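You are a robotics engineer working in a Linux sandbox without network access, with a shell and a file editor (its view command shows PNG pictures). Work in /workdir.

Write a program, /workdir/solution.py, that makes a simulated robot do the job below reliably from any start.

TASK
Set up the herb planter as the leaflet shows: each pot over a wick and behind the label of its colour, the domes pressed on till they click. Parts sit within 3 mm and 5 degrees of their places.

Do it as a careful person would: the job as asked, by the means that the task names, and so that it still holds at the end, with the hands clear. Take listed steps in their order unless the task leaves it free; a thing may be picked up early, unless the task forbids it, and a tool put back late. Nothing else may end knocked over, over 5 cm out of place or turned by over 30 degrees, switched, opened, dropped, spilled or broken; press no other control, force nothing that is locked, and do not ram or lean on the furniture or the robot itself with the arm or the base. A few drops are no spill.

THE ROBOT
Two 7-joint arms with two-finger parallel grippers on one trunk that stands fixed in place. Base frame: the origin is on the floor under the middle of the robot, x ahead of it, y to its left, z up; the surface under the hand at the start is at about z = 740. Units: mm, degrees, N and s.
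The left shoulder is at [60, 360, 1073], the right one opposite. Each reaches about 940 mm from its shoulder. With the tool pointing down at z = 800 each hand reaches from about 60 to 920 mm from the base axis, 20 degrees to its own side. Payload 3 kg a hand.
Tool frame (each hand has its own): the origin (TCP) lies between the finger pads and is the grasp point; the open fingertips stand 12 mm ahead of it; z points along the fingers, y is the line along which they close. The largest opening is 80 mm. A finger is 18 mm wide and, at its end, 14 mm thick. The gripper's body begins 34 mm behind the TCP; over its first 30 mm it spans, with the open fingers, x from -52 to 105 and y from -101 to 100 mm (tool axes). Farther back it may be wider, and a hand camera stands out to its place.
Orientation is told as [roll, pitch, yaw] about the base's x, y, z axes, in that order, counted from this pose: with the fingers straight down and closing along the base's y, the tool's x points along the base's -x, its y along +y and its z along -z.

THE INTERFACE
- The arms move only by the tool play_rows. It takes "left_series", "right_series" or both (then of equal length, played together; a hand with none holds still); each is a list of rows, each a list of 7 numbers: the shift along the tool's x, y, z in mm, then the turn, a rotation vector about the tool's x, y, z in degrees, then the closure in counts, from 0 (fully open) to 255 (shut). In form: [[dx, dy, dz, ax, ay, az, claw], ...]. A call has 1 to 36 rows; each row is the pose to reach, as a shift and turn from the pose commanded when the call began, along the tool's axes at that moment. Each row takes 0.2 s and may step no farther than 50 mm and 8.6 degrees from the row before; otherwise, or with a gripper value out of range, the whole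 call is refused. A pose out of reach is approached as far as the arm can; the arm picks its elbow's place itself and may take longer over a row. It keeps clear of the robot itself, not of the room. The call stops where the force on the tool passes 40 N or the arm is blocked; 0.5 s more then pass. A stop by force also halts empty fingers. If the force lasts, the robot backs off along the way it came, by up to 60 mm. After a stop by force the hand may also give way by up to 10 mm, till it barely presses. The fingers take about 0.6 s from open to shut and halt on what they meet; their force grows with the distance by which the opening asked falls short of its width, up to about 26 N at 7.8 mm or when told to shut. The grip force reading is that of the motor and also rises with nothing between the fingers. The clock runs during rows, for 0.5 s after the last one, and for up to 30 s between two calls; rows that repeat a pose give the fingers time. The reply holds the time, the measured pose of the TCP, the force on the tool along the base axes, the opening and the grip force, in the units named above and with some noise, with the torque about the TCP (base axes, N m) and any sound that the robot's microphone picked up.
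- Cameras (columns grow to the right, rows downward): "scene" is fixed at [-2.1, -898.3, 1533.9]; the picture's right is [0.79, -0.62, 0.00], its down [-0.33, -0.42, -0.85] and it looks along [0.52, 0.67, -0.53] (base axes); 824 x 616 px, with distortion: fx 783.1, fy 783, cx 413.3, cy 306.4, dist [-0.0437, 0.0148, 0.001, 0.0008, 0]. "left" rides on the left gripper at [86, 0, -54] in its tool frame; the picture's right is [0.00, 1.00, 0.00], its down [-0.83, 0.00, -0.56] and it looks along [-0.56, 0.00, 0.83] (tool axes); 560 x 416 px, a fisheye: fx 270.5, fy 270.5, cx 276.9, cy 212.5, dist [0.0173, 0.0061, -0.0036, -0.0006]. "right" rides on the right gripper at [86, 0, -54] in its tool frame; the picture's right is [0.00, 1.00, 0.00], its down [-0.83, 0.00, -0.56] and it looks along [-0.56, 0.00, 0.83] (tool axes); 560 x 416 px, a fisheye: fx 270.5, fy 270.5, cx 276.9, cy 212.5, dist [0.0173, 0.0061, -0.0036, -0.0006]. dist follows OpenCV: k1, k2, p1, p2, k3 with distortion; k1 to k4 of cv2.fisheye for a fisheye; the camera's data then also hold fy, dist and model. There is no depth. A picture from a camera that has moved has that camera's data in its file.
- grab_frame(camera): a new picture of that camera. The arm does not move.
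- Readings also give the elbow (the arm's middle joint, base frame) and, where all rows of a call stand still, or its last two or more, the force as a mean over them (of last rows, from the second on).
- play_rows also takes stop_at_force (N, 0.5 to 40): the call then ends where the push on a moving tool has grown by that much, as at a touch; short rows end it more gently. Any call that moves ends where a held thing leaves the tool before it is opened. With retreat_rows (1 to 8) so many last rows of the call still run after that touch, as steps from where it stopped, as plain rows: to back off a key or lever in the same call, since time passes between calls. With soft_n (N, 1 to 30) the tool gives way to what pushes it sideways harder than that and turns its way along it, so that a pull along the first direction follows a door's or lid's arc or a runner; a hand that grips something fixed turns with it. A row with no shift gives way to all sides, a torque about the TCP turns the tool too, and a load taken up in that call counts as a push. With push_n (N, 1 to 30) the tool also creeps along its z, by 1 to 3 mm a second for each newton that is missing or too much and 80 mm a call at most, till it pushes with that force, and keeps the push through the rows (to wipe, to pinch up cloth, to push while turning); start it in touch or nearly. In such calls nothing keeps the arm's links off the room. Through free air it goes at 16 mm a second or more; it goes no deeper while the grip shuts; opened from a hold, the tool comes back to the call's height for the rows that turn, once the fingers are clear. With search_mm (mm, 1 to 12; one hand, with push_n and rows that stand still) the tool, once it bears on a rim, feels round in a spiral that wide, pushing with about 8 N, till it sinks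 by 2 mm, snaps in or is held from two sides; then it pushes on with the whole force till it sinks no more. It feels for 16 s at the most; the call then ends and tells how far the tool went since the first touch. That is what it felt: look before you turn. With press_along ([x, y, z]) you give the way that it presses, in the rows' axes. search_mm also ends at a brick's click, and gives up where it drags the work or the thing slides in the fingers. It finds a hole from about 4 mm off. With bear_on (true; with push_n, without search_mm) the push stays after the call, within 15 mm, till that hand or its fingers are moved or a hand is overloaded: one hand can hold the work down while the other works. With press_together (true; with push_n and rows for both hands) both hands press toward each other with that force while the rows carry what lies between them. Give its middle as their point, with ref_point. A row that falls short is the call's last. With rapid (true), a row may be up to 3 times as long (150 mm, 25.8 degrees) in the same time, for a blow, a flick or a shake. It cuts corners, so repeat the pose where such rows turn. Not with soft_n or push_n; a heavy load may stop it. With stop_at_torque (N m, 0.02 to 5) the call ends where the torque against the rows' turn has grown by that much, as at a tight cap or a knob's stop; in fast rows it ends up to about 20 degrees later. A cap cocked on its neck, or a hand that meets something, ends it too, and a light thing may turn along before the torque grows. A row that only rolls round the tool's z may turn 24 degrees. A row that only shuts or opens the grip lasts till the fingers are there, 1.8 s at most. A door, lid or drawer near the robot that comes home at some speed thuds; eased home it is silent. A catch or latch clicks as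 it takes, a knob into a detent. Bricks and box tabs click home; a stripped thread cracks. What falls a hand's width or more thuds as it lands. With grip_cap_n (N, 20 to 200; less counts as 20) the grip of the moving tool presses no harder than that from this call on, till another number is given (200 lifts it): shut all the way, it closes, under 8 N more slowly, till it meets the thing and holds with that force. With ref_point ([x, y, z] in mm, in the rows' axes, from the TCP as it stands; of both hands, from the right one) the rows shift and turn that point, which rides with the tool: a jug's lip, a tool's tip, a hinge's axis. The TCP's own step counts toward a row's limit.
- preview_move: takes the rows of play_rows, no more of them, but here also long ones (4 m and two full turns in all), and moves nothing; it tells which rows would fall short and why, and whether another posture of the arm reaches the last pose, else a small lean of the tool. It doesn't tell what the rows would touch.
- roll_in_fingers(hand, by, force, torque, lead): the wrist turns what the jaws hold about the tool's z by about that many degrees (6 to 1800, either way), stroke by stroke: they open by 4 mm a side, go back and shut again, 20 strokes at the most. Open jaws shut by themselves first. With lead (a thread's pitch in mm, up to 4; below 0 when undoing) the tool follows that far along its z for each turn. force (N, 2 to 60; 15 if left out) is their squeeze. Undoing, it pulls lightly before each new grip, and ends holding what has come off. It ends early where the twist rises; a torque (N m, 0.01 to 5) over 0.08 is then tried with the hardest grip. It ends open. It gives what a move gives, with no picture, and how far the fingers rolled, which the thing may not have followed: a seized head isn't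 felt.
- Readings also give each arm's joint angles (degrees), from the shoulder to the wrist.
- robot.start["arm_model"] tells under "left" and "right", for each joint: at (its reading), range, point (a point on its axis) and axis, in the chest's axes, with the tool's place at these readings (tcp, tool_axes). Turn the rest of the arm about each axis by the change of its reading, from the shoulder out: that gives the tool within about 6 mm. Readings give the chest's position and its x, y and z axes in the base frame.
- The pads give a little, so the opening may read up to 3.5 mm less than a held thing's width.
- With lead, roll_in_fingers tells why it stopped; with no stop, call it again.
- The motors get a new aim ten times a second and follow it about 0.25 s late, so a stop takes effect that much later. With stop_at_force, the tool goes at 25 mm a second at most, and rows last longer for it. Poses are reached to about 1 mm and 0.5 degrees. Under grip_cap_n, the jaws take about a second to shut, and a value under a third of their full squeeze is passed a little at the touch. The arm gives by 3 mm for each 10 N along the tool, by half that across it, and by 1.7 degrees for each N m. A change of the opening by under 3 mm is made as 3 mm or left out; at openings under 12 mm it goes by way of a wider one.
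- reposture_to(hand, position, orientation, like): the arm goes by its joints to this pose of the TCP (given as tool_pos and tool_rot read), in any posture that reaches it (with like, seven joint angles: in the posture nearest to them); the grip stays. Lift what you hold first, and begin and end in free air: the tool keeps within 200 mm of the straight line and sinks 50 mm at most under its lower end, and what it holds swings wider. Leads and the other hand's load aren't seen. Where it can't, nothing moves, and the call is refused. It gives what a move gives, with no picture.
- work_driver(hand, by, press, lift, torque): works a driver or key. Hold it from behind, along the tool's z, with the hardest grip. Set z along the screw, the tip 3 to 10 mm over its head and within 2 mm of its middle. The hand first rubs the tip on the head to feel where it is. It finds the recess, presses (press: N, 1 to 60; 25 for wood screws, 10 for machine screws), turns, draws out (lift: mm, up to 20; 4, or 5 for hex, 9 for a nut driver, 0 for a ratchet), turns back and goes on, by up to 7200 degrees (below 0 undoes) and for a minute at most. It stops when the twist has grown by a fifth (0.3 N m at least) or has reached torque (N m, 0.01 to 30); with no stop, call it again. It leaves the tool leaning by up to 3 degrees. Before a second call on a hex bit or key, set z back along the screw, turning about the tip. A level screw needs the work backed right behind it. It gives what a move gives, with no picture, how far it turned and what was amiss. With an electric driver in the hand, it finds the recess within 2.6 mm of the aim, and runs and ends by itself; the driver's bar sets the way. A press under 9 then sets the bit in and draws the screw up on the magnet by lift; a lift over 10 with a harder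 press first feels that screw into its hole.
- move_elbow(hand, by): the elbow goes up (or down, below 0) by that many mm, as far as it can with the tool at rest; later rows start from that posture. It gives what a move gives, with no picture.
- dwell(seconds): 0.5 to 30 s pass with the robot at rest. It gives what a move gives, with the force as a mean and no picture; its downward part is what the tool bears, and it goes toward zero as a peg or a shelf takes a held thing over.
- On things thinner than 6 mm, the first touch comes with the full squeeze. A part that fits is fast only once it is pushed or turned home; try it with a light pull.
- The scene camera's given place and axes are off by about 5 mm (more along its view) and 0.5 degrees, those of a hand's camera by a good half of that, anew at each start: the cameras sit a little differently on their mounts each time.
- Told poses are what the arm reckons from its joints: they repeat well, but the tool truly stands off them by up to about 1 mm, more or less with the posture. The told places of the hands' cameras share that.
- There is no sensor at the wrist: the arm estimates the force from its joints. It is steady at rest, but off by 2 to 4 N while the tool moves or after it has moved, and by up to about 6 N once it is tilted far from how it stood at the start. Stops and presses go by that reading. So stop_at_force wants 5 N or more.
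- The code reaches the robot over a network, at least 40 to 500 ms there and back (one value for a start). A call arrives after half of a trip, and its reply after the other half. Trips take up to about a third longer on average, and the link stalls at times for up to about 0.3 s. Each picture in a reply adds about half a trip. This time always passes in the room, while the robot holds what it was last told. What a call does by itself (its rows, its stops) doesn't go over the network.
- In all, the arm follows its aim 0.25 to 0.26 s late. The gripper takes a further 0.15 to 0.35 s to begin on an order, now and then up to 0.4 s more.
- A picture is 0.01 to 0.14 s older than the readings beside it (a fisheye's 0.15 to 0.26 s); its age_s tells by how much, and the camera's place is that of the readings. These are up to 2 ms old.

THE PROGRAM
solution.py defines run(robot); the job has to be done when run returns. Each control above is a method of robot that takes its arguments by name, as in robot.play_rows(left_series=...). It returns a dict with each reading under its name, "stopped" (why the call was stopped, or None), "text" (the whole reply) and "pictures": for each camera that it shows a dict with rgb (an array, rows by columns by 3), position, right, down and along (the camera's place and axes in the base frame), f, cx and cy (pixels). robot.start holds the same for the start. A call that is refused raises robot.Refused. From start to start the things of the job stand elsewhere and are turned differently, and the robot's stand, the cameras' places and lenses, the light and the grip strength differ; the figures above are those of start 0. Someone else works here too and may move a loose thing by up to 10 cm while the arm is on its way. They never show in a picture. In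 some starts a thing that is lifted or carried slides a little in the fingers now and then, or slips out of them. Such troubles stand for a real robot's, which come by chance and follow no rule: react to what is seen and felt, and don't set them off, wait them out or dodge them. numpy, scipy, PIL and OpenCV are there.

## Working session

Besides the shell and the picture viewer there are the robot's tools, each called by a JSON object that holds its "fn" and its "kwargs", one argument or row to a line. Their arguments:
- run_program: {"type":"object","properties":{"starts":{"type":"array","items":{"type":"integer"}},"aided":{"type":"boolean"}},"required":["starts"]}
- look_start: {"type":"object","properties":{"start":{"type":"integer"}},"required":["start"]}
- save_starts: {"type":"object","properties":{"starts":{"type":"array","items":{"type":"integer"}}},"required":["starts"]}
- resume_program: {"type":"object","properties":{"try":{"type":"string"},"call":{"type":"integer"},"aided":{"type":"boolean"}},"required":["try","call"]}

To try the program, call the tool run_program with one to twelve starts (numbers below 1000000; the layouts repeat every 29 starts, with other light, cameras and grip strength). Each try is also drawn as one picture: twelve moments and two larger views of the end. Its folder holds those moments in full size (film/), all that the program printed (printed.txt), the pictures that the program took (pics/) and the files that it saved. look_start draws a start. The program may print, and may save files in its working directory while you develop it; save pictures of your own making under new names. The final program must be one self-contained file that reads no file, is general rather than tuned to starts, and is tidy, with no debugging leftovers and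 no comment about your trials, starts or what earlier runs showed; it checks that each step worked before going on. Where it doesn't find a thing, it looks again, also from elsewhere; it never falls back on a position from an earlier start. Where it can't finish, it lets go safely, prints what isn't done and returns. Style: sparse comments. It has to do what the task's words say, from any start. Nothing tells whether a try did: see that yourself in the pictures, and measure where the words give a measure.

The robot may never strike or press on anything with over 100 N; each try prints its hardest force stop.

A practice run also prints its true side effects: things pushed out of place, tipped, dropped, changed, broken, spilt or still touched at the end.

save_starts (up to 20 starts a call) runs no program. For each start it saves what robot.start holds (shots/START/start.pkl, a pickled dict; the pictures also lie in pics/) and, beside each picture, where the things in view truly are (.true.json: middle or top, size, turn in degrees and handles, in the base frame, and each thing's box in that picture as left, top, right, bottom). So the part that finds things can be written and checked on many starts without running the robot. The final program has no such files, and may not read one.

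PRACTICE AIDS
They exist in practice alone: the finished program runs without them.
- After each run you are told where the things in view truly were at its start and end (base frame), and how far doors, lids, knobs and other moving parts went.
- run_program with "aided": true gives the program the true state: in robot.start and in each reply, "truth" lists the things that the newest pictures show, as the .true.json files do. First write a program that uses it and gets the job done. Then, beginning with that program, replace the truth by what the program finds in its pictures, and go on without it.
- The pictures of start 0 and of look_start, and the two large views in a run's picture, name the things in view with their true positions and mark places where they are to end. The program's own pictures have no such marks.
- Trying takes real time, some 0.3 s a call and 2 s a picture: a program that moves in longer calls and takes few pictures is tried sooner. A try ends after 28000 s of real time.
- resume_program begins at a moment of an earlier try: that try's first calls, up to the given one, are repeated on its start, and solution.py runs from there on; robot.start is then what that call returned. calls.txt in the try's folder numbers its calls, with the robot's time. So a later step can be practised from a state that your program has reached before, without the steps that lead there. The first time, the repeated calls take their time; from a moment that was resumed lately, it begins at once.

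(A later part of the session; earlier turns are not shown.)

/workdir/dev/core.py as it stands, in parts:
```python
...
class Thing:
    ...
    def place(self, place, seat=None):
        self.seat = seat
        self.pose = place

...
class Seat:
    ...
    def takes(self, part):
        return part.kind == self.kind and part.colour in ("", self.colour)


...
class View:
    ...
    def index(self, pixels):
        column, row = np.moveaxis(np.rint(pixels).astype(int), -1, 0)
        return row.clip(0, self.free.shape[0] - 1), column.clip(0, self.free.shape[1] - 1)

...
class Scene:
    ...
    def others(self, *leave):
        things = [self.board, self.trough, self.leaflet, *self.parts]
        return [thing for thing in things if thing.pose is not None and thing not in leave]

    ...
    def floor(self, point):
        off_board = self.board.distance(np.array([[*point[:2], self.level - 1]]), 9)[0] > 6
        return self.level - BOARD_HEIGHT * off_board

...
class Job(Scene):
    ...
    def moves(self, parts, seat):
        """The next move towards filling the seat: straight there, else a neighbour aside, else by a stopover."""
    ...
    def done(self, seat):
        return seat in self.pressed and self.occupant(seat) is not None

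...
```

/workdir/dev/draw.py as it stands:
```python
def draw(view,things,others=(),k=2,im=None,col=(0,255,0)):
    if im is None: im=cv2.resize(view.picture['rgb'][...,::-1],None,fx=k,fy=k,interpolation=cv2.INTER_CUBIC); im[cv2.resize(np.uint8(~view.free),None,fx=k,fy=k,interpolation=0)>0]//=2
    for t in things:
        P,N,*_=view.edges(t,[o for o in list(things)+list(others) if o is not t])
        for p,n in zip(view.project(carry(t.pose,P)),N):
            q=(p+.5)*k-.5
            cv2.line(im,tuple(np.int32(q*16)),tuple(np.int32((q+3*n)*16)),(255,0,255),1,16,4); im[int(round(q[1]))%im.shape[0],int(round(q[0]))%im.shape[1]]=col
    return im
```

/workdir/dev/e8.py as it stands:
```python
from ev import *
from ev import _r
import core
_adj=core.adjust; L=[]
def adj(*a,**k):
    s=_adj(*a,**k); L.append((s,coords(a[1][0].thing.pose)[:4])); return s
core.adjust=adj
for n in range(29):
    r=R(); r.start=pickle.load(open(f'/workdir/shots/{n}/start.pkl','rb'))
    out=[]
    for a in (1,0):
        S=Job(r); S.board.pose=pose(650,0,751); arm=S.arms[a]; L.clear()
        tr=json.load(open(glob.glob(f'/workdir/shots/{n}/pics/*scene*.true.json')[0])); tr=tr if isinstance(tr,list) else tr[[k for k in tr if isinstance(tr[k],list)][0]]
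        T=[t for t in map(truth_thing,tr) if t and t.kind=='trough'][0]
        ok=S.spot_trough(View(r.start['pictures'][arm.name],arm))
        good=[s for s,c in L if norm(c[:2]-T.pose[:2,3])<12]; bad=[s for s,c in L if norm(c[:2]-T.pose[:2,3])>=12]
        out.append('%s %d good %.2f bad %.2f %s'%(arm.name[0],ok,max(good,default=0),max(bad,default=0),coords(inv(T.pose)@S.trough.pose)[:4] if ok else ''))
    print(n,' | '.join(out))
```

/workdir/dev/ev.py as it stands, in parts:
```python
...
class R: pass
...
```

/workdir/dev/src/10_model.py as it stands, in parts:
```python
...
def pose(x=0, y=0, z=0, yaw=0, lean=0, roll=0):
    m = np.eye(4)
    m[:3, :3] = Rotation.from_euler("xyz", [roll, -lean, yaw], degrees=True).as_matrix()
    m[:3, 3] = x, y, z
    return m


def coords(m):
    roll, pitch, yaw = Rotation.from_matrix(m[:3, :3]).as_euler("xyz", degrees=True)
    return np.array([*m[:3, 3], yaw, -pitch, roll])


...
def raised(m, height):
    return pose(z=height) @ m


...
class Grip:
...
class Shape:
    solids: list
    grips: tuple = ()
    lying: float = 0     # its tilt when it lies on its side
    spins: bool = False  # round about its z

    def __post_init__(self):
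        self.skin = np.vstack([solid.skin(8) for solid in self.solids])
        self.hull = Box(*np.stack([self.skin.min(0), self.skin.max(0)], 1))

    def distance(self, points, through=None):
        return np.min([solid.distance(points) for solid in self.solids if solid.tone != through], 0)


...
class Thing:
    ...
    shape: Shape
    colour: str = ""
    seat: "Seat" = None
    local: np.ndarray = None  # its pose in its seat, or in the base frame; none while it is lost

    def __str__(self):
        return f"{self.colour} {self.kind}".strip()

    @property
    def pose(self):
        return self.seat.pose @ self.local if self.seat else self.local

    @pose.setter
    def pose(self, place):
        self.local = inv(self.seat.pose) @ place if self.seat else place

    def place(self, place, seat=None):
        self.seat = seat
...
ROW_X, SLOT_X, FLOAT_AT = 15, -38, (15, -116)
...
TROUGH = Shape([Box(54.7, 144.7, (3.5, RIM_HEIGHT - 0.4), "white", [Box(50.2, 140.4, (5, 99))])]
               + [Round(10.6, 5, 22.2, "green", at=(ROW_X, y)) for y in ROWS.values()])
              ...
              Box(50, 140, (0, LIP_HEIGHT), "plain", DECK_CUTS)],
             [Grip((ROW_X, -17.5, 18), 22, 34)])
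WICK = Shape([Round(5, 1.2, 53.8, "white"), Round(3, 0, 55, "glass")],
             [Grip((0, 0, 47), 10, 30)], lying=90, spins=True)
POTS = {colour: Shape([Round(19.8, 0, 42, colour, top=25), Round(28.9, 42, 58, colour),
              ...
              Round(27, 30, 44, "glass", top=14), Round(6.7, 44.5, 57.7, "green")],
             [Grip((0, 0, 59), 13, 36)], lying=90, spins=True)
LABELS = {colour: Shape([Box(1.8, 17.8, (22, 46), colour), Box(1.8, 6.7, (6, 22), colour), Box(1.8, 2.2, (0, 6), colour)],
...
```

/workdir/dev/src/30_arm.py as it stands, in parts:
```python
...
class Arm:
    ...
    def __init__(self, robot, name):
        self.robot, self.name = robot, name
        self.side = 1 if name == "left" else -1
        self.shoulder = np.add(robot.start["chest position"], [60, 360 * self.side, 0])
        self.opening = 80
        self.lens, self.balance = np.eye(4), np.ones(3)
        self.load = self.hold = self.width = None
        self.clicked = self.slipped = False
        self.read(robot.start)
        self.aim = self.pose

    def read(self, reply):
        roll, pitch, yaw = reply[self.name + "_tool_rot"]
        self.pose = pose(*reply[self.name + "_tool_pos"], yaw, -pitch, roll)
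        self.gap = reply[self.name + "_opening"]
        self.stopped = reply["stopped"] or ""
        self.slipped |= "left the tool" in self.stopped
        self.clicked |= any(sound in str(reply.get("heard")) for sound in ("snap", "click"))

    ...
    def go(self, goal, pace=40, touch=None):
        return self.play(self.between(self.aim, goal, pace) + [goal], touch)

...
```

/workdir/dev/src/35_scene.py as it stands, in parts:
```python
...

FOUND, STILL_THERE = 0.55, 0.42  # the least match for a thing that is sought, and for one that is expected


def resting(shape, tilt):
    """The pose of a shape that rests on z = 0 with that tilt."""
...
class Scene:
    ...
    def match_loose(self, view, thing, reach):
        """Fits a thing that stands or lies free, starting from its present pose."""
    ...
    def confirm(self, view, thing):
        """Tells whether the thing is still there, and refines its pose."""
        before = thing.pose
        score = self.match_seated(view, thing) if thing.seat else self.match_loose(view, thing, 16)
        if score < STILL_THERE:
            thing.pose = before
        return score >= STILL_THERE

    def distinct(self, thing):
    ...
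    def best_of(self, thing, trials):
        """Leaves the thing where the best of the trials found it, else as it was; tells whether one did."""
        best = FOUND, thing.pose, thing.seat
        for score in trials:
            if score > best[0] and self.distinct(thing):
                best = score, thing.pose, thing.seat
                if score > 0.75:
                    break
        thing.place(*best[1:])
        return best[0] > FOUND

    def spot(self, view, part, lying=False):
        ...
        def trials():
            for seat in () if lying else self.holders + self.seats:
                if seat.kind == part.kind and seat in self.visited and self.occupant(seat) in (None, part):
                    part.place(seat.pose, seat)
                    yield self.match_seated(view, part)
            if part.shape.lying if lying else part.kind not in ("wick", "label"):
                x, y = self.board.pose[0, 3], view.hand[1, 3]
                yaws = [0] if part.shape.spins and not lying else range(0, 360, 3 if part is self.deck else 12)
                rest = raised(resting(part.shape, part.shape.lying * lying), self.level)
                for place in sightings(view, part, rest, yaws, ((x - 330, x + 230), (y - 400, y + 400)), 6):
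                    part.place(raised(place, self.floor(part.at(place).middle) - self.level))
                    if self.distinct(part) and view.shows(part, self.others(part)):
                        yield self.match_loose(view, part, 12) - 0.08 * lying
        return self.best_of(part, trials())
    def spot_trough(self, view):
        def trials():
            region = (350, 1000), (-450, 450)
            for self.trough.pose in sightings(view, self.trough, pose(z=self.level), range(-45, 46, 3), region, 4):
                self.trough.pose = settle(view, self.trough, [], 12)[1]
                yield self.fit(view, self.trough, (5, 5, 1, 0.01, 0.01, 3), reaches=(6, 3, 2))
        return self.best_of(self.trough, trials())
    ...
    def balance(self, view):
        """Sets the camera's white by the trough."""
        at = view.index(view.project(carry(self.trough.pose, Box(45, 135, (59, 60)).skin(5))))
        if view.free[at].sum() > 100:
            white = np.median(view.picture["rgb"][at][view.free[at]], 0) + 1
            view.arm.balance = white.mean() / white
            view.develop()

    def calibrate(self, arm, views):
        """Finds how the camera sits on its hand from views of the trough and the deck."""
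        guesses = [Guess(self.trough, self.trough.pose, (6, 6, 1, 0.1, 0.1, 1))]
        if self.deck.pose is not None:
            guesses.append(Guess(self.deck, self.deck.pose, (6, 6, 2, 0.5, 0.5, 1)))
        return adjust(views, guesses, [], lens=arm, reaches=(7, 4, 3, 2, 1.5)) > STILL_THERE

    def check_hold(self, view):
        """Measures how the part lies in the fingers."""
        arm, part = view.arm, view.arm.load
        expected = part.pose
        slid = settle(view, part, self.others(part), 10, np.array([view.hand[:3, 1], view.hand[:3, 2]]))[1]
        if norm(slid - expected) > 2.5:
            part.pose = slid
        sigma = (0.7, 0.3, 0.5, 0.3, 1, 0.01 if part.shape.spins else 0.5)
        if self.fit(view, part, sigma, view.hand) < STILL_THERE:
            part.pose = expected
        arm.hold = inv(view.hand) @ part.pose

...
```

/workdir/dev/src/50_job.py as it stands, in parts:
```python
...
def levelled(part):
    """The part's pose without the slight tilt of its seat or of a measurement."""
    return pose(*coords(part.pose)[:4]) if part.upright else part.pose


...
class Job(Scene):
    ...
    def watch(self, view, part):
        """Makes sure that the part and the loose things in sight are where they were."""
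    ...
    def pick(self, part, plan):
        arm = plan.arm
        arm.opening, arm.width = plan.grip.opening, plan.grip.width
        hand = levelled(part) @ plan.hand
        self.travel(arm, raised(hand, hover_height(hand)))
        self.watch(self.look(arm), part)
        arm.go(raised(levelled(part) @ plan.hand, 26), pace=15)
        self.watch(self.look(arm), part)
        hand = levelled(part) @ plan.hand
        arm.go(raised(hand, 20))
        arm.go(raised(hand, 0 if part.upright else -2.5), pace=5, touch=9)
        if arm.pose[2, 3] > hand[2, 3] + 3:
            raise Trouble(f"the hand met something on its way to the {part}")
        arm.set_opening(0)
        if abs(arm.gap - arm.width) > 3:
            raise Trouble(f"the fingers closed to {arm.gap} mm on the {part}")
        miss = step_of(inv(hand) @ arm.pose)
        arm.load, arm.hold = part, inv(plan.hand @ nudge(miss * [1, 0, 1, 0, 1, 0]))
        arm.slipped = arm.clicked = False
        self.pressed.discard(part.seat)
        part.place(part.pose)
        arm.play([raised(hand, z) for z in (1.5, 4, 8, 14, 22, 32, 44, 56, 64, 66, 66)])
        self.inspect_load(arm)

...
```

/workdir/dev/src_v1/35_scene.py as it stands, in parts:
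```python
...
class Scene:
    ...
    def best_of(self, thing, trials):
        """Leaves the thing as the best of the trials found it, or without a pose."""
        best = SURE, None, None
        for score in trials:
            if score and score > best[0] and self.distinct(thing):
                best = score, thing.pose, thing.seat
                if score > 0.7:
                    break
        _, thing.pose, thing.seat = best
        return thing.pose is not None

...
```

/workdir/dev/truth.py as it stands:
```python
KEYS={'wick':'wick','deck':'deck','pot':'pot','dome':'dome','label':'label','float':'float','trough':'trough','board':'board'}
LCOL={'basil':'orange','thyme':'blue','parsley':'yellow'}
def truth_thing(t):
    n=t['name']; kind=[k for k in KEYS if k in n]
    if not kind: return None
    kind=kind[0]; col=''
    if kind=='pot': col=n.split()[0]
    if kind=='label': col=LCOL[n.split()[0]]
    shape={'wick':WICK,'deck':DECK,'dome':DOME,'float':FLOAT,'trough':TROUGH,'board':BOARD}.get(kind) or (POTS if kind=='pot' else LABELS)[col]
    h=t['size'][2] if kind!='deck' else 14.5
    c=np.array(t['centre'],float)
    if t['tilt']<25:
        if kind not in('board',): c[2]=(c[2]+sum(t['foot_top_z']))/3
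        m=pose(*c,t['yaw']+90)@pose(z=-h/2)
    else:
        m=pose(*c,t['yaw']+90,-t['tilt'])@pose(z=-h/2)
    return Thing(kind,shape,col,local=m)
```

```bash
cd /workdir/dev; python3 - <<'EOF'
import re
def sub(f,a,b,n=1):
    s=open(f).read(); assert s.count(a)>=1,(f,a); 
    if n==1: assert s.count(a)==1,(f,a,s.count(a))
    open(f,'w').write(s.replace(a,b))
m='src/10_model.py'
sub(m,'''    spins: bool = False  # round about its z
''','''    spins: bool = False  # round about its z
    least: float = 0.42  # the least match of its edges at which it counts as seen
''')
sub(m,"[Grip((ROW_X, -17.5, 18), 22, 34)])","[Grip((ROW_X, -17.5, 18), 22, 34)], least=0.55)")
sub(m,"[Grip((0, 0, 47), 10, 30)], lying=90, spins=True)","[Grip((0, 0, 47), 10, 30)], lying=90, spins=True, least=0.48)")
sub(m,"[Grip((0, 0, 59), 13, 36)], lying=90, spins=True)","[Grip((0, 0, 59), 13, 36)], lying=90, spins=True, least=0.31)")
s='src/35_scene.py'
sub(s,'''FOUND, STILL_THERE = 0.55, 0.42  # the least match for a thing that is sought, and for one that is expected


''','')
sub(s,'''        if score < STILL_THERE:
            thing.pose = before
        return score >= STILL_THERE
''','''        if score < thing.shape.least:
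            thing.pose = before
        return score >= thing.shape.least
''')
sub(s,'''        best = FOUND, thing.pose, thing.seat
''','''        best = thing.shape.least, thing.pose, thing.seat
''')
sub(s,"return best[0] > FOUND","return best[0] > thing.shape.least")
sub(s,"yield self.match_loose(view, part, 12) - 0.08 * lying","yield self.match_loose(view, part, 12) - (0.2 if lying else 0.12)")
sub(s,"if score > 0.75:","if score > 0.7:")
sub(s,"reaches=(7, 4, 3, 2, 1.5)) > STILL_THERE","reaches=(7, 4, 3, 2, 1.5)) > TROUGH.least")
sub(s,"view.hand) < STILL_THERE:","view.hand) < 0.3:")
sub(s,'''        if score < STILL_THERE:
            base.pose = before
        return score >= STILL_THERE
''','''        if score < 0.35:
            base.pose = before
        return score >= 0.35
''')
sub(s,"(5, 5, 1, 0.01, 0.01, 3), reaches=(6, 3, 2))","(5, 5, 2, 0.01, 0.01, 3), reaches=(6, 3, 2))")
a='src/30_arm.py'
sub(a,"        self.lens, self.balance = np.eye(4), np.ones(3)\n","        self.lens = np.eye(4)\n        self.set_white(robot.start[\"pictures\"][name][\"rgb\"][-20:-4, 200:-200])  # the gripper's housing\n")
sub(a,'''    @property
    def holds(self):''','''    def set_white(self, pixels):
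        white = np.median(pixels.reshape(-1, 3), 0) + 1
        self.balance = white.mean() / white

    @property
    def holds(self):''')
sub(s,'''            white = np.median(view.picture["rgb"][at][view.free[at]], 0) + 1
            view.arm.balance = white.mean() / white
''','''            view.arm.set_white(view.picture["rgb"][at][view.free[at]])
''')
j='src/50_job.py'
sub(j,'''        arm.go(raised(levelled(part) @ plan.hand, 26), pace=15)
        self.watch(self.look(arm), part)
        hand = levelled(part) @ plan.hand
        arm.go(raised(hand, 20))
''','''        if not part.seat:
            arm.go(raised(levelled(part) @ plan.hand, 26), pace=15)
            self.watch(self.look(arm), part)
        hand = levelled(part) @ plan.hand
        arm.go(raised(hand, 20), pace=12)
''')
EOF
cat > log.py <<'EOF'
import pickle,time,sys,traceback
np.set_printoptions(precision=1,suppress=True,linewidth=220)
DBG={'views':[],'n':0,'t':0,'truth':None,'trace':[],'low':[]}
def tr(*a): DBG['trace'].append('%3d %5.0f '%(DBG['n'],DBG['t'])+' '.join(str(x) for x in a))
class Spy:
    def __init__(s,r): s.r=r; s.start=r.start; s.Refused=r.Refused; DBG['truth']=r.start.get('truth')
    def __getattr__(s,n):
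        def f(**k):
            x=getattr(s.r,n)(**k); DBG['n']+=1; DBG['t']=x.get('t',DBG['t']); DBG['last']=x
            if n=='grab_frame': DBG['truth']=x.get('truth')
            return x
        return f
_play=Arm.play
def play(self,path,touch=None):
    ok=_play(self,path,touch); c=sys._getframe(1); c=c.f_back if c.f_code.co_name in('go','set_opening') else c; x=DBG['last']
    tr('   ',self.name[0],c.f_code.co_name,len(path),coords(path[-1]),'miss',(self.pose-path[-1])[:3,3],'gap',self.gap,'F',np.array(x[self.name+'_ft_force']),'q',np.int32(x[self.name+'_joint angles']),'OK' if ok else 'STOP '+self.stopped[:60],x.get('heard') or '')
    return ok
Arm.play=play
_look=Scene.look
def look(self,arm):
    v=_look(self,arm); f=sys._getframe(1); tag=f.f_code.co_name+'<'+f.f_back.f_code.co_name
    A=self.holders+self.seats
    st=[(t.kind,t.colour,None if t.pose is None else t.pose.copy(),None if t.seat is None else A.index(t.seat) if t.seat in A else -1) for t in [self.board,self.trough,self.leaflet]+self.parts]
    p=dict(v.picture); p['rgb']=cv2.imencode('.png',p['rgb'])[1]
    part=f.f_locals.get('part'); seat=f.f_back.f_locals.get('seat')
    DBG['views'].append(dict(tag=tag,n=DBG['n'],arm=arm.name,pic=p,pose=arm.pose,gap=arm.gap,truth=DBG['truth'],state=st,lens=arm.lens,balance=arm.balance,load=self.parts.index(arm.load) if arm.load else None,hold=arm.hold,part=self.parts.index(part) if part in self.parts else None,seat=A.index(seat) if seat in A else None,fits=[]))
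    tr('LOOK',len(DBG['views'])-1,tag,arm.name)
    return v
Scene.look=look
def terr(thing):
    if not DBG['truth']: return None
    c=[t for t in map(truth_thing,DBG['truth']) if t and t.kind==thing.kind and t.colour==thing.colour]
    return min((thing.middle-t.middle for t in c),key=norm) if c else None
def wrap(name,who):
    f=getattr(Scene,name)
    def g(self,*a,**k):
        t=who(self,*a); b=t.pose; DBG['sc']=[]; r=f(self,*a,**k); sc=DBG['sc']; DBG['sc']=[]
        if t.pose is None: tr('      ',name,t,r,'max %.2f'%max(sc,default=0)); return r
        s=max(sc,default=0) if 'spot' in name else sc[-1]; e=terr(t)
        tr('      ',name,t,r,'%.2f'%s,'moved',None if b is None else (t.pose-b)[:3,3],'at',coords(t.pose),'err',e,t.seat or '')
        if DBG['views']: DBG['views'][-1]['fits'].append((name,t.kind,t.colour,bool(t.seat),r,s,b,t.pose,e))
        return r
    setattr(Scene,name,g)
_adj=adjust
def adjust(*a,**k):
    s=_adj(*a,**k); DBG.setdefault('sc',[]).append(s); return s
for n,w in (('confirm',lambda s,v,t:t),('spot',lambda s,v,t:t),('spot_trough',lambda s,v:s.trough),('spot_leaflet',lambda s,v:s.leaflet),('calibrate',lambda s,a,v:s.trough),('check_hold',lambda s,v:v.arm.load),('sight_seat',lambda s,v,t:t.base)): wrap(n,w)
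_pick=Job.pick
def pick(self,part,plan):
    tr('PICK',part,plan.arm.name,'cost %.1f'%plan.cost,coords(part.pose),'grip',coords(plan.hand)); return _pick(self,part,plan)
Job.pick=pick
_press=Job.press
def press(self,arm,home,seat):
    r=_press(self,arm,home,seat); tr('PRESS',arm.load,seat,r,'short %.1f'%(arm.pose[2,3]-home[2,3]))
    if not r: _print('[%d] press failed'%DBG['n'],arm.load,'short %.1f'%(arm.pose[2,3]-home[2,3]))
    return r
Job.press=press
_print=print
def print(*a): tr('PRINT',*a); _print('[%d]'%DBG['n'],*a)
def run(robot):
    t0=time.process_time()
    try: Job(Spy(robot)).run()
    except Exception: _print(traceback.format_exc()[-900:])
    finally:
        _print('calls',DBG['n'],'views',len(DBG['views']),'t',DBG['t'],'cpu %.0f'%(time.process_time()-t0))
        pickle.dump(DBG['views'],open('views.pkl','wb')); open('trace.txt','w').write('\n'.join(DBG['trace']))
EOF
python3 build.py truth log; python3 e8.py | awk '{print $1,$3,$5,$7}' | tr '\n' ';'; grep -n "joint" src_v1/30_arm.py
```

```text
0 1 0.70 0.41;1 1 0.76 0.00;2 1 0.69 0.46;3 1 0.72 0.00;4 1 0.69 0.40;5 1 0.78 0.00;6 1 0.81 0.00;7 1 0.79 0.00;8 1 0.69 0.43;9 1 0.68 0.38;10 1 0.66 0.35;11 1 0.68 0.45;12 1 0.79 0.00;13 1 0.77 0.00;14 1 0.73 0.00;15 1 0.76 0.00;16 1 0.75 0.00;17 1 0.73 0.00;18 1 0.70 0.47;19 1 0.71 0.00;20 1 0.64 0.41;21 1 0.78 0.00;22 1 0.80 0.00;23 1 0.78 0.00;24 1 0.77 0.00;25 1 0.73 0.00;26 1 0.73 0.00;27 1 0.85 0.00;28 1 0.72 0.00;27:        self.joints = reply[self.name + "_joint angles"]
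```

```bash
cd /workdir/dev; cat > tplan.py <<'EOF'
from ev import *
import sys
def truth_of(n):
    tr=json.load(open(glob.glob(f'/workdir/shots/{n}/pics/*scene*.true.json')[0])); tr=tr if isinstance(tr,list) else tr[[k for k in tr if isinstance(tr[k],list)][0]]
    return [t for t in map(truth_thing,tr) if t]
def setup(n):
    r=R(); r.start=pickle.load(open(f'/workdir/shots/{n}/start.pkl','rb')); S=Job(r); TS=truth_of(n)
    T=[t for t in TS if t.kind=='trough'][0].pose.copy(); T[2,3]=751; S.board.pose=T; S.trough.pose=T; S.leaflet.pose=T@pose(110,0,-11,lean=-27)
    for p in S.parts:
        c=[t for t in TS if t.kind==p.kind and t.colour==p.colour]
        if not c: print(n,'missing',p); continue
        t=c[0]; TS.remove(t); m=t.pose
        if t.upright and p.kind not in('wick','label'): m=pose(*m[:2,3],S.floor(m[:3,3]),coords(m)[3])
        seat=next((s for s in S.holders if s.kind==p.kind and norm(s.pose[:2,3]-m[:2,3])<4),None)
        p.place(seat.pose if seat else m,seat)
    return S
def simulate(S,n,seats=None):
    out=[]; worst=0; t0=time.time()
    for seat in seats or S.seats:
        for _ in range(5):
            if S.done(seat): break
            parts=[p for p in S.others() if seat.takes(p) and not S.done(p.seat)]
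            parts=[p for p in parts if p.seat is seat] or parts
            part,plan,target=next(S.moves(parts,seat),(None,None,None))
            if not part: out.append(f'NO PLAN {seat}'); break
            part.place(plan.goal,target if target.depth else None); worst=max(worst,plan.cost)
            if target is seat: S.pressed.add(seat)
            else: out.append(f'{part} via {coords(target.offset)[:5].round().tolist()} {plan.arm.name[0]} c{plan.cost:.0f}')
            if plan.cost>12: out.append(f'{part} {plan.arm.name[0]} cost {plan.cost:.0f} lean {coords(plan.hand)[4]:.0f}')
    print(n,'%.0fs'%(time.time()-t0),'worst %.0f'%worst,'; '.join(out),flush=True)
if __name__=='__main__':
    for n in map(int,sys.argv[1:]) if sys.argv[1:] else range(29): simulate(setup(n),n)
EOF
nohup python3 tplan.py > /tmp/tplan.txt 2>&1 &
sleep 20; cat /tmp/tplan.txt
```

```text
0 12s worst 18 deck r cost 18 lean 10; blue pot l cost 13 lean 30; dome l cost 16 lean 15; yellow label r cost 15 lean 15
```

{"fn": "run_program", "kwargs": {
  "starts": [34,39],
  "aided": true
}}

```text
start 34: the program ran to its end; ended at 637 s after 494 calls; force stops 0; side effects: none; picture: runs/009_start34/film.png
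truly, at the start (base frame, mm): wick stick middle [675.0, 210.0, 778.0], turned -90.0 degrees; wick stick middle [675.0, 272.0, 778.0], turned -90.0 degrees; wick stick middle [675.0, 334.0, 778.0], turned -90.0 degrees; oak deck middle [490.0, 5.0, 758.0], turned -90.0 degrees; orange herb pot middle [530.0, 325.0, 794.0], turned -90.0 degrees; blue herb pot middle [580.0, 225.0, 794.0], turned -90.0 degrees; yellow herb pot middle [480.0, 230.0, 794.0], turned -90.0 degrees; basil label middle [675.0, -267.0, 777.0], turned -90.0 degrees; thyme label middle [675.0, -339.0, 777.0], turned -90.0 degrees; parsley label middle [675.0, -195.0, 777.0], turned -90.0 degrees; level float middle [726.0, -311.0, 781.0], turned -178.0 degrees; clear dome middle [480.0, -215.0, 780.0], turned -90.0 degrees; clear dome middle [564.0, -198.0, 780.0], turned 171.0 degrees; clear dome middle [480.0, -315.0, 780.0], turned -90.0 degrees; planter trough middle [640.0, 5.0, 781.0], turned -90.0 degrees; herb planter board middle [570.0, 5.0, 758.0], turned -90.0 degrees
truly, at the end (base frame, mm): wick stick middle [645.0, 103.0, 784.0], turned -100.0 degrees; wick stick middle [644.0, 27.0, 784.0], turned -110.0 degrees; wick stick middle [643.0, -47.0, 784.0], turned -122.0 degrees; oak deck middle [492.0, 3.0, 758.0], turned -90.0 degrees; orange herb pot middle [530.0, 325.0, 794.0], turned -90.0 degrees; blue herb pot middle [580.0, 225.0, 794.0], turned -90.0 degrees; yellow herb pot middle [480.0, 230.0, 794.0], turned -90.0 degrees; basil label middle [675.0, -267.0, 777.0], turned -90.0 degrees; thyme label middle [675.0, -339.0, 777.0], turned -90.0 degrees; parsley label middle [675.0, -195.0, 777.0], turned -90.0 degrees; level float middle [726.0, -311.0, 781.0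], turned -178.0 degrees; clear dome middle [480.0, -215.0, 780.0], turned -90.0 degrees; clear dome middle [564.0, -198.0, 780.0], turned 171.0 degrees; clear dome middle [480.0, -315.0, 780.0], turned -90.0 degrees
[93] press failed deck short 3.2
[100] press failed deck short 3.0
[105] press failed deck short 6.0
[112] press failed deck short 3.1
[117] press failed deck short 6.9
[124] press failed deck short 4.1
[129] press failed deck short 7.7
[134] press failed deck short 7.7
[144] Trying again: the deck does not go home
[162] press failed deck short 3.1
[169] press failed deck short 3.1
[174] press failed deck short 5.7
[181] press failed deck short 3.8
[188] press failed deck short 3.9
[195] press failed deck short 3.5
[200] press failed deck short 7.6
[207] press failed deck short 4.3
[217] Trying again: the deck does not go home
[235] press failed deck short 3.4
[240] press failed deck short 5.4
[245] press failed deck short 7.1
[252] press failed deck short 4.1
[257] press failed deck short 7.3
[264] press failed deck short 3.7
[269] press failed deck short 7.5
[276] press failed deck short 3.5
[286] Trying again: the deck does not go home
[304] press failed deck short 3.4
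[311] press failed deck short 2.7
[316] press failed deck short 6.2
[323] press failed deck short 2.7
[328] press failed deck short 6.8
[335] press failed deck short 4.3
[340] press failed deck short 7.9
[345] press failed deck short 8.1
[355] Trying again: the deck does not go home
[373] press failed deck short 3.5
[378] press failed deck short 5.7
[383] press failed deck short 7.4
[390] press failed deck short 3.5
[395] press failed deck short 4.8
[402] press failed deck short 3.5
[407] press failed deck short 8.1
[414] press failed deck short 4.2
[424] Trying again: the deck does not go home
[440] press failed deck short 7.4
[447] press failed deck short 3.7
[452] press failed deck short 6.8
[459] press failed deck short 3.4
[464] press failed deck short 5.4
[471] press failed deck short 4.1
[476] press failed deck short 8.4
[483] press failed deck short 4.1
[493] Giving up: the deck does not go home
[494] Not done: deck, pot of the yellow row, pot of the blue row, pot of the orange row, dome of the orange row, dome of the blue row, dome of the yellow row, label of the orange row, label of the blue row, label of the yellow row, float
calls 494 views 109 t 636.5 cpu 37

start 39: the program ran to its end; ended at 630 s after 366 calls; force stops 0; side effects: none; picture: runs/009_start39/film.png
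truly, at the start (base frame, mm): wick stick middle [825.0, 260.0, 778.0], turned -90.0 degrees; wick stick middle [825.0, 322.0, 778.0], turned -90.0 degrees; wick stick middle [825.0, 384.0, 778.0], turned -90.0 degrees; oak deck middle [602.0, 43.0, 758.0], turned 83.0 degrees; orange herb pot middle [680.0, 375.0, 794.0], turned -90.0 degrees; blue herb pot middle [730.0, 275.0, 794.0], turned -90.0 degrees; yellow herb pot middle [630.0, 280.0, 794.0], turned -90.0 degrees; basil label middle [825.0, -217.0, 777.0], turned -90.0 degrees; thyme label middle [825.0, -289.0, 777.0], turned -90.0 degrees; parsley label middle [825.0, -145.0, 777.0], turned -90.0 degrees; level float middle [785.0, -292.0, 792.0], turned 38.0 degrees; clear dome middle [640.0, -174.0, 780.0], turned -68.0 degrees; clear dome middle [748.0, -178.0, 780.0], turned 87.0 degrees; clear dome middle [615.0, -281.0, 780.0], turned -172.0 degrees; herb planter board middle [720.0, 55.0, 758.0], turned -90.0 degrees; planter trough middle [790.0, 55.0, 781.0], turned -90.0 degrees
truly, at the end (base frame, mm): oak deck middle [791.0, 53.0, 811.0], turned -91.0 degrees; orange herb pot middle [807.0, 147.0, 820.0], turned -111.0 degrees; blue herb pot middle [806.0, 73.0, 820.0], turned -110.0 degrees; yellow herb pot middle [805.0, -3.0, 820.0], turned -110.0 degrees; basil label middle [755.0, 149.0, 820.0], turned -91.0 degrees; thyme label middle [753.0, 73.0, 820.0], turned -91.0 degrees; parsley label middle [752.0, -2.0, 820.0], turned -91.0 degrees; level float middle [805.0, -64.0, 810.0], turned 56.0 degrees; clear dome middle [807.0, 147.0, 865.0], turned -40.0 degrees; clear dome middle [806.0, 73.0, 865.0], turned 116.0 degrees; clear dome middle [805.0, -3.0, 865.0], turned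 -153.0 degrees
[26] Trying again: the wick has moved
[57] press failed wick short 16.4
[62] press failed wick short 16.5
[67] press failed wick short 18.0
[72] press failed wick short 15.2
[77] press failed wick short 16.3
[82] press failed wick short 16.7
[87] press failed wick short 18.6
[366] The planter is set up.
calls 366 views 109 t 629.8 cpu 46
```

```bash
cd /workdir; cat /tmp/tplan.txt; sed -n 1,175p runs/009_start34/trace.txt | cut -c1-190 | grep -v " travel \| park " | awk 'NR<40 || NR>95'
```

```text
0 12s worst 18 deck r cost 18 lean 10; blue pot l cost 13 lean 30; dome l cost 16 lean 15; yellow label r cost 15 lean 15
1 19s worst 15 deck l cost 15 lean -0; orange label r cost 12 lean 20; yellow label r cost 15 lean 15
2 23s worst 20 deck r cost 18 lean 10; blue pot l cost 13 lean 30; dome via [-150.0, 0.0, 0.0, 0.0, -0.0] r c6; yellow label r cost 15 lean 15; float via [-121.0, -29.0, 6.0, 135.0, -84.0] r c14; float r cost 14 lean -70; float r cost 20 lean 55
3 24s worst 15 deck r cost 15 lean -0; orange label r cost 14 lean -5; yellow label r cost 15 lean 15
4 23s worst 16 deck r cost 15 lean -0; orange label r cost 15 lean 10; blue label r cost 14 lean 15; yellow label r cost 16 lean 15
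5 27s worst 15 deck r cost 15 lean -0; yellow label r cost 15 lean 15
6 186s worst 15 deck r cost 15 lean -0; yellow label r cost 15 lean 15; NO PLAN float
7 23s worst 15 deck l cost 15 lean -0; yellow label r cost 15 lean 15
8 18s worst 16 deck r cost 16 lean -0; yellow label r cost 15 lean 15
9 22s worst 15 deck l cost 15 lean -0; orange label r cost 13 lean 20; yellow label r cost 15 lean 15
10 20s worst 23 deck l cost 23 lean -10; dome via [-150.0, 0.0, 0.0, 0.0, -0.0] r c6; float via [-60.0, -320.0, 0.0, 0.0, -0.0] r c3; orange label r cost 16 lean 30; blue label r cost 15 lean 15; yellow label r cost 15 lean 15
11 24s worst 15 deck r cost 15 lean -0; yellow label r cost 15 lean 15
12 16s worst 15 deck r cost 14 lean -0; orange label r cost 14 lean 10; yellow label r cost 15 lean 15
13 17s worst 20 deck r cost 20 lean 15; yellow pot l cost 13 lean 30; dome via [-150.0, 0.0, 0.0, 0.0, -0.0] r c6; orange label r cost 14 lean 20; yellow label r cost 15 lean 15
14 24s worst 16 deck l cost 15 lean -0; orange label r cost 16 lean -0; blue label r cost 16 lean -0; yellow label r cost 15 lean 15
15 16s worst 16 deck r cost 16 lean -0; yellow label r cost 15 lean 15
16 21s worst 16 deck l cost 15 lean -0; orange label r cost 16 lean 25; yellow label r cost 15 lean 15
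17 24s worst 15 deck r cost 15 lean -0; yellow label r cost 15 lean 15
18 22s worst 15 deck r cost 15 lean -0; yellow label r cost 15 lean 15
19 31s worst 20 deck r cost 15 lean -0; yellow label r cost 15 lean 15; float via [-121.0, -29.0, 6.0, 135.0, -84.0] r c18; float r cost 18 lean 80; float r cost 20 lean -55
20 18s worst 15 deck r cost 15 lean -0; blue label r cost 13 lean 10; yellow label r cost 15 lean 15
21 17s worst 19 deck r cost 19 lean -0; yellow label r cost 15 lean 15
22 28s worst 15 deck l cost 15 lean -0; yellow label r cost 15 lean 15
23 24s worst 15 deck r cost 15 lean -0; yellow label r cost 15 lean 15
24 23s worst 19 deck l cost 19 lean -0; yellow label r cost 15 lean 15
25 23s worst 21 deck l cost 18 lean -0; yellow label r cost 15 lean 15; float r cost 21 lean 55
26 26s worst 15 deck r cost 15 lean -0; yellow label r cost 15 lean 15
27 26s worst 15 deck r cost 15 lean -0; yellow label r cost 15 lean 15
28 22s worst 20 deck r cost 15 lean -0; yellow label r cost 15 lean 15; float r cost 20 lean 55
  0     0        spot_trough trough True 0.80 moved None at [638.8   4.8 753.8  -0.3  -0.   -0. ] err [-1.2 -0.1  2.8] 
  3     5 LOOK 0 look_from<orient left
  3     5        spot_trough trough True 0.76 moved [ 0.6 -0.2  0.9] at [639.4   4.6 754.7  -0.3  -0.   -0. ] err [-0.6 -0.4  3.7] 
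  3     5        spot deck True 0.92 moved None at [489.4   5.1 754.3  -0.4  -0.   -0.4] err [-0.6  0.2  3.2] 
  5     9 LOOK 1 look_from<orient left
  7    14 LOOK 2 look_from<orient left
  9    16 LOOK 3 look_from<orient left
  9    16        calibrate trough True 0.67 moved [ 1.7  0.2 -1.7] at [641.1   4.8 753.    0.7   0.2   0.2] err [ 1.  -0.3  2. ] 
  9    16        spot_leaflet leaflet True 0.71 moved [ 8.1 20.2 -0. ] at [752.   24.5 742.7   0.9 -26.7   0.2] err None 
 12    25 LOOK 4 look_from<orient right
 12    25        spot_trough trough True 0.74 moved [-2.4 -2.1  0.1] at [638.7   2.7 753.   -0.3  -0.    0. ] err [-1.3 -2.3  2. ] 
 12    25        spot deck True 0.95 moved [-2.4  1.1  0.6] at [488.6   3.9 753.6  -0.4  -0.3  -0.1] err [-1.3 -1.1  2.5] 
 14    29 LOOK 5 look_from<orient right
 16    33 LOOK 6 look_from<orient right
 18    36 LOOK 7 look_from<orient right
 18    36        calibrate trough True 0.73 moved [ 1.8  1.8 -2.4] at [640.5   4.5 750.6  -0.3   0.1  -0.1] err [ 0.5 -0.4 -0.4] 
 18    36        spot_leaflet leaflet True 0.70 moved [-0.5 -2.1 -3.1] at [751.4  22.4 739.7   0.5 -27.8  -0.1] err None 
 20    40 LOOK 8 look_from<find right
 20    40        spot wick True 0.81 moved None at [674.9 206.2 750.1  -0.3   0.2  -0. ] err [-0.2 -3.8 -0.7] wick
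 20    40        spot wick True 0.81 moved None at [675.5 332.3 749.8  -0.3   0.2  -0.1] err [ 0.4 -1.6 -1. ] wick
 20    40        spot wick True 0.60 moved None at [675.3 271.4 750.   -0.3  -0.1   0. ] err [ 0.4 -0.6 -0.9] wick
 20    40        spot orange pot False max 0.17
 20    40        spot blue pot False max 0.21
 20    40        spot yellow pot False max 0.19
 20    40        spot dome True 0.83 moved None at [ 480.1 -215.   750.6    0.     0.    -0. ] err [ 0.1  0.  -0.2] 
 20    40        spot dome True 0.85 moved None at [ 563.9 -198.3  750.7    0.     0.    -0. ] err [-0.1 -0.3 -0.2] 
 20    40        spot dome True 0.82 moved None at [ 479.9 -314.6  750.7   -0.     0.1    0.1] err [-0.2  0.4 -0.2] 
 20    40        spot orange label True 0.60 moved None at [ 673.5 -268.   754.4   -0.2    0.1   -0.2] err [-1.5 -0.9  0.4] label
 20    40        spot blue label True 0.85 moved None at [ 673.3 -339.5  754.6   -0.4    0.1   -0.2] err [-1.7 -0.4  0.6] label
 20    40        spot yellow label True 0.78 moved None at [ 674.5 -196.   754.2   -0.3    0.1   -0.2] err [-0.6 -0.9  0.2] label
 20    40        spot float True 0.76 moved None at [ 714.3 -311.   750.6    0.     0.    -0. ] err [-11.7   0.1  10.6] 
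 23    46 LOOK 9 look_from<find left
 23    46        spot orange pot True 0.90 moved None at [531.5 324.8 750.7   0.    0.    0. ] err [ 1.5 -0.2 -0.3] 
 23    46        spot blue pot True 0.93 moved None at [583.2 224.6 750.7   0.   -0.    0. ] err [ 3.2 -0.4 -0.3] 
 23    46        spot yellow pot True 0.92 moved None at [482.4 228.4 750.7   0.    0.   -0. ] err [ 2.4 -1.6 -0.3] 
 23    46 PICK wick left cost 2.7 [675.5 332.3 749.8  -0.3   0.2  -0.1] grip [ 0.  0. 47. 10. -0.  0.]
 25    53 LOOK 10 pick<pick left
 25    53        confirm wick True 0.79 moved [3.  0.8 0. ] at [678.5 333.2 749.8  -0.3   0.2  -0.2] err [ 3.4 -0.8 -1. ] wick
 26    54     l pick 4 [678.5 333.2 816.8   9.7  -0.    0. ] miss [ 0.7  0.  -0.6] gap 29.9 F [-2.6  0.6 -1.3] q [  7  33  -4 111   4  35   9] OK 
 66   118        check_hold wick None 0.63 moved [-0.3  0.5  0. ] at [658.6  98.2 807.6 -10.1  -0.2  -0.1] err [ 2.7 -1.8 -0.5] 
 66   118        sight_seat trough True 0.60 moved [-1.2  0.8  0. ] at [642.1   3.9 750.7  -0.3   0.1  -0.1] err [ 2.  -1.  -0.3] 
 67   119     l put 4 [657.5  98.5 830.5 -20.3  -5.1  -0.3] miss [0.5 0.  0.7] gap 9.9 F [ 0.1 -0.2 -1.6] q [18 38  6 98 -4 48  5] OK 
 68   119 LOOK 23 inspect_load<put left
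 68   119        check_hold wick None 0.76 moved [ 1.4 -0.5 -2.5] at [659.6  98.5 781.6 -10.4   1.8  -0.1] err [ 3.7 -2.3 -3.2] 
 68   119        sight_seat trough True 0.51 moved [0.1 0.2 0. ] at [642.2   4.1 750.7  -0.3   0.1  -0.1] err [ 2.2 -0.8 -0.3] 
 69   120     l put 2 [657.6  98.8 828.  -20.3  -6.8  -0.4] miss [-0.1  0.1 -0.7] gap 9.9 F [ 0.   1.5 -1.1] q [17 39  6 97 -4 49  5] OK 
 70   123     l press 10 [657.6  98.8 802.  -20.3  -6.8  -0.4] miss [ 0.4 -0.7  1.5] gap 9.9 F [0.2 0.8 2.6] q [18 42  6 96 -4 48  5] OK 
 71   124     l press 2 [657.6  98.8 803.5 -20.3  -6.8  -0.4] miss [-0.3 -0.6 -0.1] gap 9.9 F [ 1.5 -0.2 -0.5] q [18 42  6 96 -4 48  5] OK 
 71   124 PRESS wick wick of the orange row True short -2.6
 72   125     l let_go 3 [657.6  98.8 803.5 -20.3  -6.8  -0.4] miss [-0.3 -0.6 -0.1] gap 18.7 F [ 0.9  0.7 -0.7] q [18 42  6 96 -4 48  5] OK 
 73   127     l let_go 6 [657.6  98.8 853.5 -20.3  -6.8  -0.4] miss [-0.3 -0.2  0.5] gap 18.7 F [ 0.6  0.3 -1.5] q [17 36  6 97 -4 52  5] OK 
 74   127 LOOK 24 fill<insist left
 74   127        confirm wick True 0.80 moved [-2.4  0.1  0. ] at [655.4  99.1 756.4 -10.3   0.    0. ] err [ 2.4 -1.9 -0.4] wick of the orange row
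 74   127 PICK deck right cost 14.8 [490.6   5.1 750.8  -0.3  -0.1  -0.2] grip [ 15.  -17.5  18.    0.   -0.    0. ]
 77   136 LOOK 25 pick<pick right
 77   136        confirm deck True 0.86 moved [-0.  -0.4  0.1] at [490.6   4.7 750.9  -0.2   0.1  -0. ] err [ 0.6 -0.3 -0.1] 
 77   136        confirm dome True 0.73 moved [ 0.4 -1.1  0. ] at [ 564.3 -199.4  750.7   -0.     0.     0. ] err [ 0.3 -1.5 -0.2] 
 78   137     r pick 3 [505.5 -12.9 794.9  -0.2  -0.    0. ] miss [-0.   0.2 -0.2] gap 34.3 F [-0.1 -0.4  0. ] q [ 26  30  10 122 -11  27  46] OK 
 79   137 LOOK 26 pick<pick right
 79   137        confirm deck True 0.90 moved [ 1.1  0.2 -0.1] at [491.7   4.8 750.8  -0.2   0.1  -0.1] err [ 1.7 -0.2 -0.3] 
 79   137        confirm dome True 0.68 moved [ 1.2  0.5 -0. ] at [ 565.5 -198.9  750.7   -0.     0.     0. ] err [ 1.5 -0.9 -0.2] 
 80   139     r pick 2 [506.6 -12.7 788.8  -0.2  -0.    0. ] miss [ 0.1 -0.1 -0.1] gap 34.3 F [-0.6 -1.1 -0.2] q [ 26  31  10 122 -11  27  45] OK 
 81   140     r pick 5 [506.6 -12.7 768.8  -0.2  -0.    0. ] miss [-0.5  0.3  0.2] gap 34.3 F [-0.6 -1.3 -2.6] q [ 27  34   9 121 -12  25  47] OK 
 82   142     r pick 3 [506.6 -12.7 768.8  -0.2  -0.    0. ] miss [-0.5  0.2  0.2] gap 21.8 F [-0.1 -1.6 -2.7] q [ 27  34   9 121 -12  25  47] OK 
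 83   145     r pick 11 [506.6 -12.7 834.8  -0.2  -0.    0. ] miss [-0.6  0.1  0.2] gap 21.8 F [-0.6 -0.5 -2.1] q [ 26  25  11 123  -9  31  45] OK 
 84   145 LOOK 27 inspect_load<pick right
 84   145        check_hold deck None 0.82 moved [-1.   0.7  0.4] at [490.7   5.6 817.1  -0.2   0.1  -0.1] err [ 0.7 -0.4 -0.3] 
 86   148 LOOK 28 inspect_load<put right
 86   148        check_hold deck None 0.85 moved [ 0.2 -0.1  0.1] at [642.8   4.1 845.6  -0.2   0.1  -0.1] err [ 0.7  0.2 -0.2] 
 86   148        sight_seat trough True 0.72 moved [-2.5  2.7 -0. ] at [639.7   6.8 750.7   0.1   0.1  -0.1] err [ 0.7  0.9 -0.3] 
 87   150     r put 4 [654.9 -11.1 839.5   0.1   0.1  -0.2] miss [-0.4  0.3  0.2] gap 21.8 F [-1.3 -2.2  0.1] q [22 41  9 93 -8 45 35] OK 
 88   150 LOOK 29 inspect_load<put right
 88   150        check_hold deck None 0.84 moved [-0.   0.2  0. ] at [639.2   7.4 821.9   0.3   0.1  -0.1] err [0.2 0.4 0.2] 
 88   150        sight_seat trough True 0.80 moved [-0.4  4.7 -0. ] at [639.3  11.5 750.6   0.2   0.1  -0.1] err [ 0.3  5.6 -0.4] 
 89   151     r put 2 [654.6  -6.6 834.4   0.1   0.1  -0.2] miss [ 0.2 -0.3 -0.6] gap 21.8 F [-1.8  0.4 -0.1] q [22 42  9 92 -9 45 35] OK 
 90   153     r press 7 [654.6  -6.6 817.5   0.1   0.1  -0.2] miss [0.8 0.5 7.4] gap 21.8 F [-0.7  0.  -0.7] q [22 43  9 92 -8 44 35] STOP stopped in row 7 (right hand): the force on the too
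 91   154     r press 5 [654.6  -6.6 813.5   0.1   0.1  -0.2] miss [ 1.1  0.5 11.4] gap 21.8 F [-1.4 -1.4 -2. ] q [22 43  9 92 -8 44 35] STOP stopped in row 4 (right hand): the force on the 
 92   156     r press 7 [654.6  -6.6 808.2   0.1   0.1  -0.2] miss [ 0.9  0.4 16.4] gap 21.8 F [-0.1  0.3  0.3] q [23 43  9 92 -9 44 35] STOP stopped in row 6 (right hand): the force on the 
 93   157     r press 2 [654.6  -6.6 824.6   0.1   0.1  -0.2] miss [-0.2  0.3  0.1] gap 21.8 F [ 0.   1.2 -1.6] q [23 43  9 92 -8 44 35] OK 
 93   157 PRESS deck deck False short 3.2
 94   158     r put 3 [654.6  -6.6 839.4   0.1   0.1  -0.2] miss [-0.6  0.4  0.3] gap 21.8 F [ 0.9 -1.9 -2.7] q [23 42  8 92 -8 47 36] OK 
 95   158 LOOK 30 inspect_load<put right
 95   158        check_hold deck None 0.47 moved [0.2 0.1 0. ] at [638.9  12.  821.9  -0.5  -0.8  -0.3] err [ 1.   0.1 -0.9] 
 95   158        sight_seat trough True 0.85 moved [ 0.4  1.8 -0. ] at [639.8  13.2 750.6   0.2   0.1  -0.1] err [ 0.7  7.3 -0.4] 
 96   159     r put 2 [654.7  -4.7 834.6   0.4   0.7  -0.6] miss [ 0.2  0.3 -0.3] gap 21.8 F [-1.  -0.7 -1.7] q [23 42  8 92 -9 45 36] OK 
 97   161     r press 7 [654.7  -4.7 817.7   0.4   0.7  -0.6] miss [ 0.7 -0.1  6.9] gap 21.8 F [-0.8 -2.4 -0.5] q [23 43  8 92 -9 44 35] STOP stopped in row 7 (right hand): the force on the 
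 98   163     r press 5 [654.7  -4.7 813.7   0.4   0.7  -0.6] miss [ 0.7  0.2 10.8] gap 21.8 F [-1.3 -1.8 -1.8] q [23 43  8 92 -9 44 35] STOP stopped in row 4 (right hand): the force on the 
 99   164     r press 7 [654.7  -4.7 808.4   0.4   0.7  -0.6] miss [ 0.8  0.2 16. ] gap 21.8 F [-0.9 -2.3 -0.6] q [23 43  8 92 -9 44 36] STOP stopped in row 6 (right hand): the force on the 
100   165     r press 2 [654.7  -4.7 824.4   0.4   0.7  -0.6] miss [-0.5 -0.5  0.3] gap 21.8 F [-1.2 -0.8 -0.8] q [23 43  8 92 -9 44 36] OK 
100   165 PRESS deck deck False short 3.0
101   166     r put 3 [654.7  -4.7 839.6   0.4   0.7  -0.6] miss [-0.6 -0.4 -0. ] gap 21.8 F [ 0.  -1.6 -2.3] q [23 41  8 92 -9 46 36] OK 
102   166 LOOK 31 inspect_load<put right
102   166        check_hold deck None 0.82 moved [-0.5 -0.   1.1] at [638.6  12.9 822.6   0.1  -0.5   0.8] err [ 0.7 -0.2 -0.1] 
102   166        sight_seat trough True 0.71 moved [-0.6  0.5 -0. ] at [639.2  13.7 750.6   0.1   0.1  -0.1] err [ 0.2  7.8 -0.4] 
103   168     r put 2 [655.8  -3.9 834.1   0.1   1.   -2. ] miss [-0.3 -0.2 -0.3] gap 21.8 F [ 2.1 -1.7 -2.6] q [ 24  42   7  91 -10  46  37] OK 
104   169     r press 7 [655.8  -3.9 817.2   0.1   1.   -2. ] miss [-0.2  0.4  9.2] gap 21.8 F [ 0.3 -1.2 -1.9] q [ 25  43   7  91 -10  46  37] STOP stopped in row 5 (right hand): the force 
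105   170     r press 2 [655.8  -3.9 826.4   0.1   1.   -2. ] miss [-0.1  0.3  0.8] gap 21.8 F [ 0.4 -2.3 -1.8] q [ 24  43   7  91 -10  46  37] OK 
```

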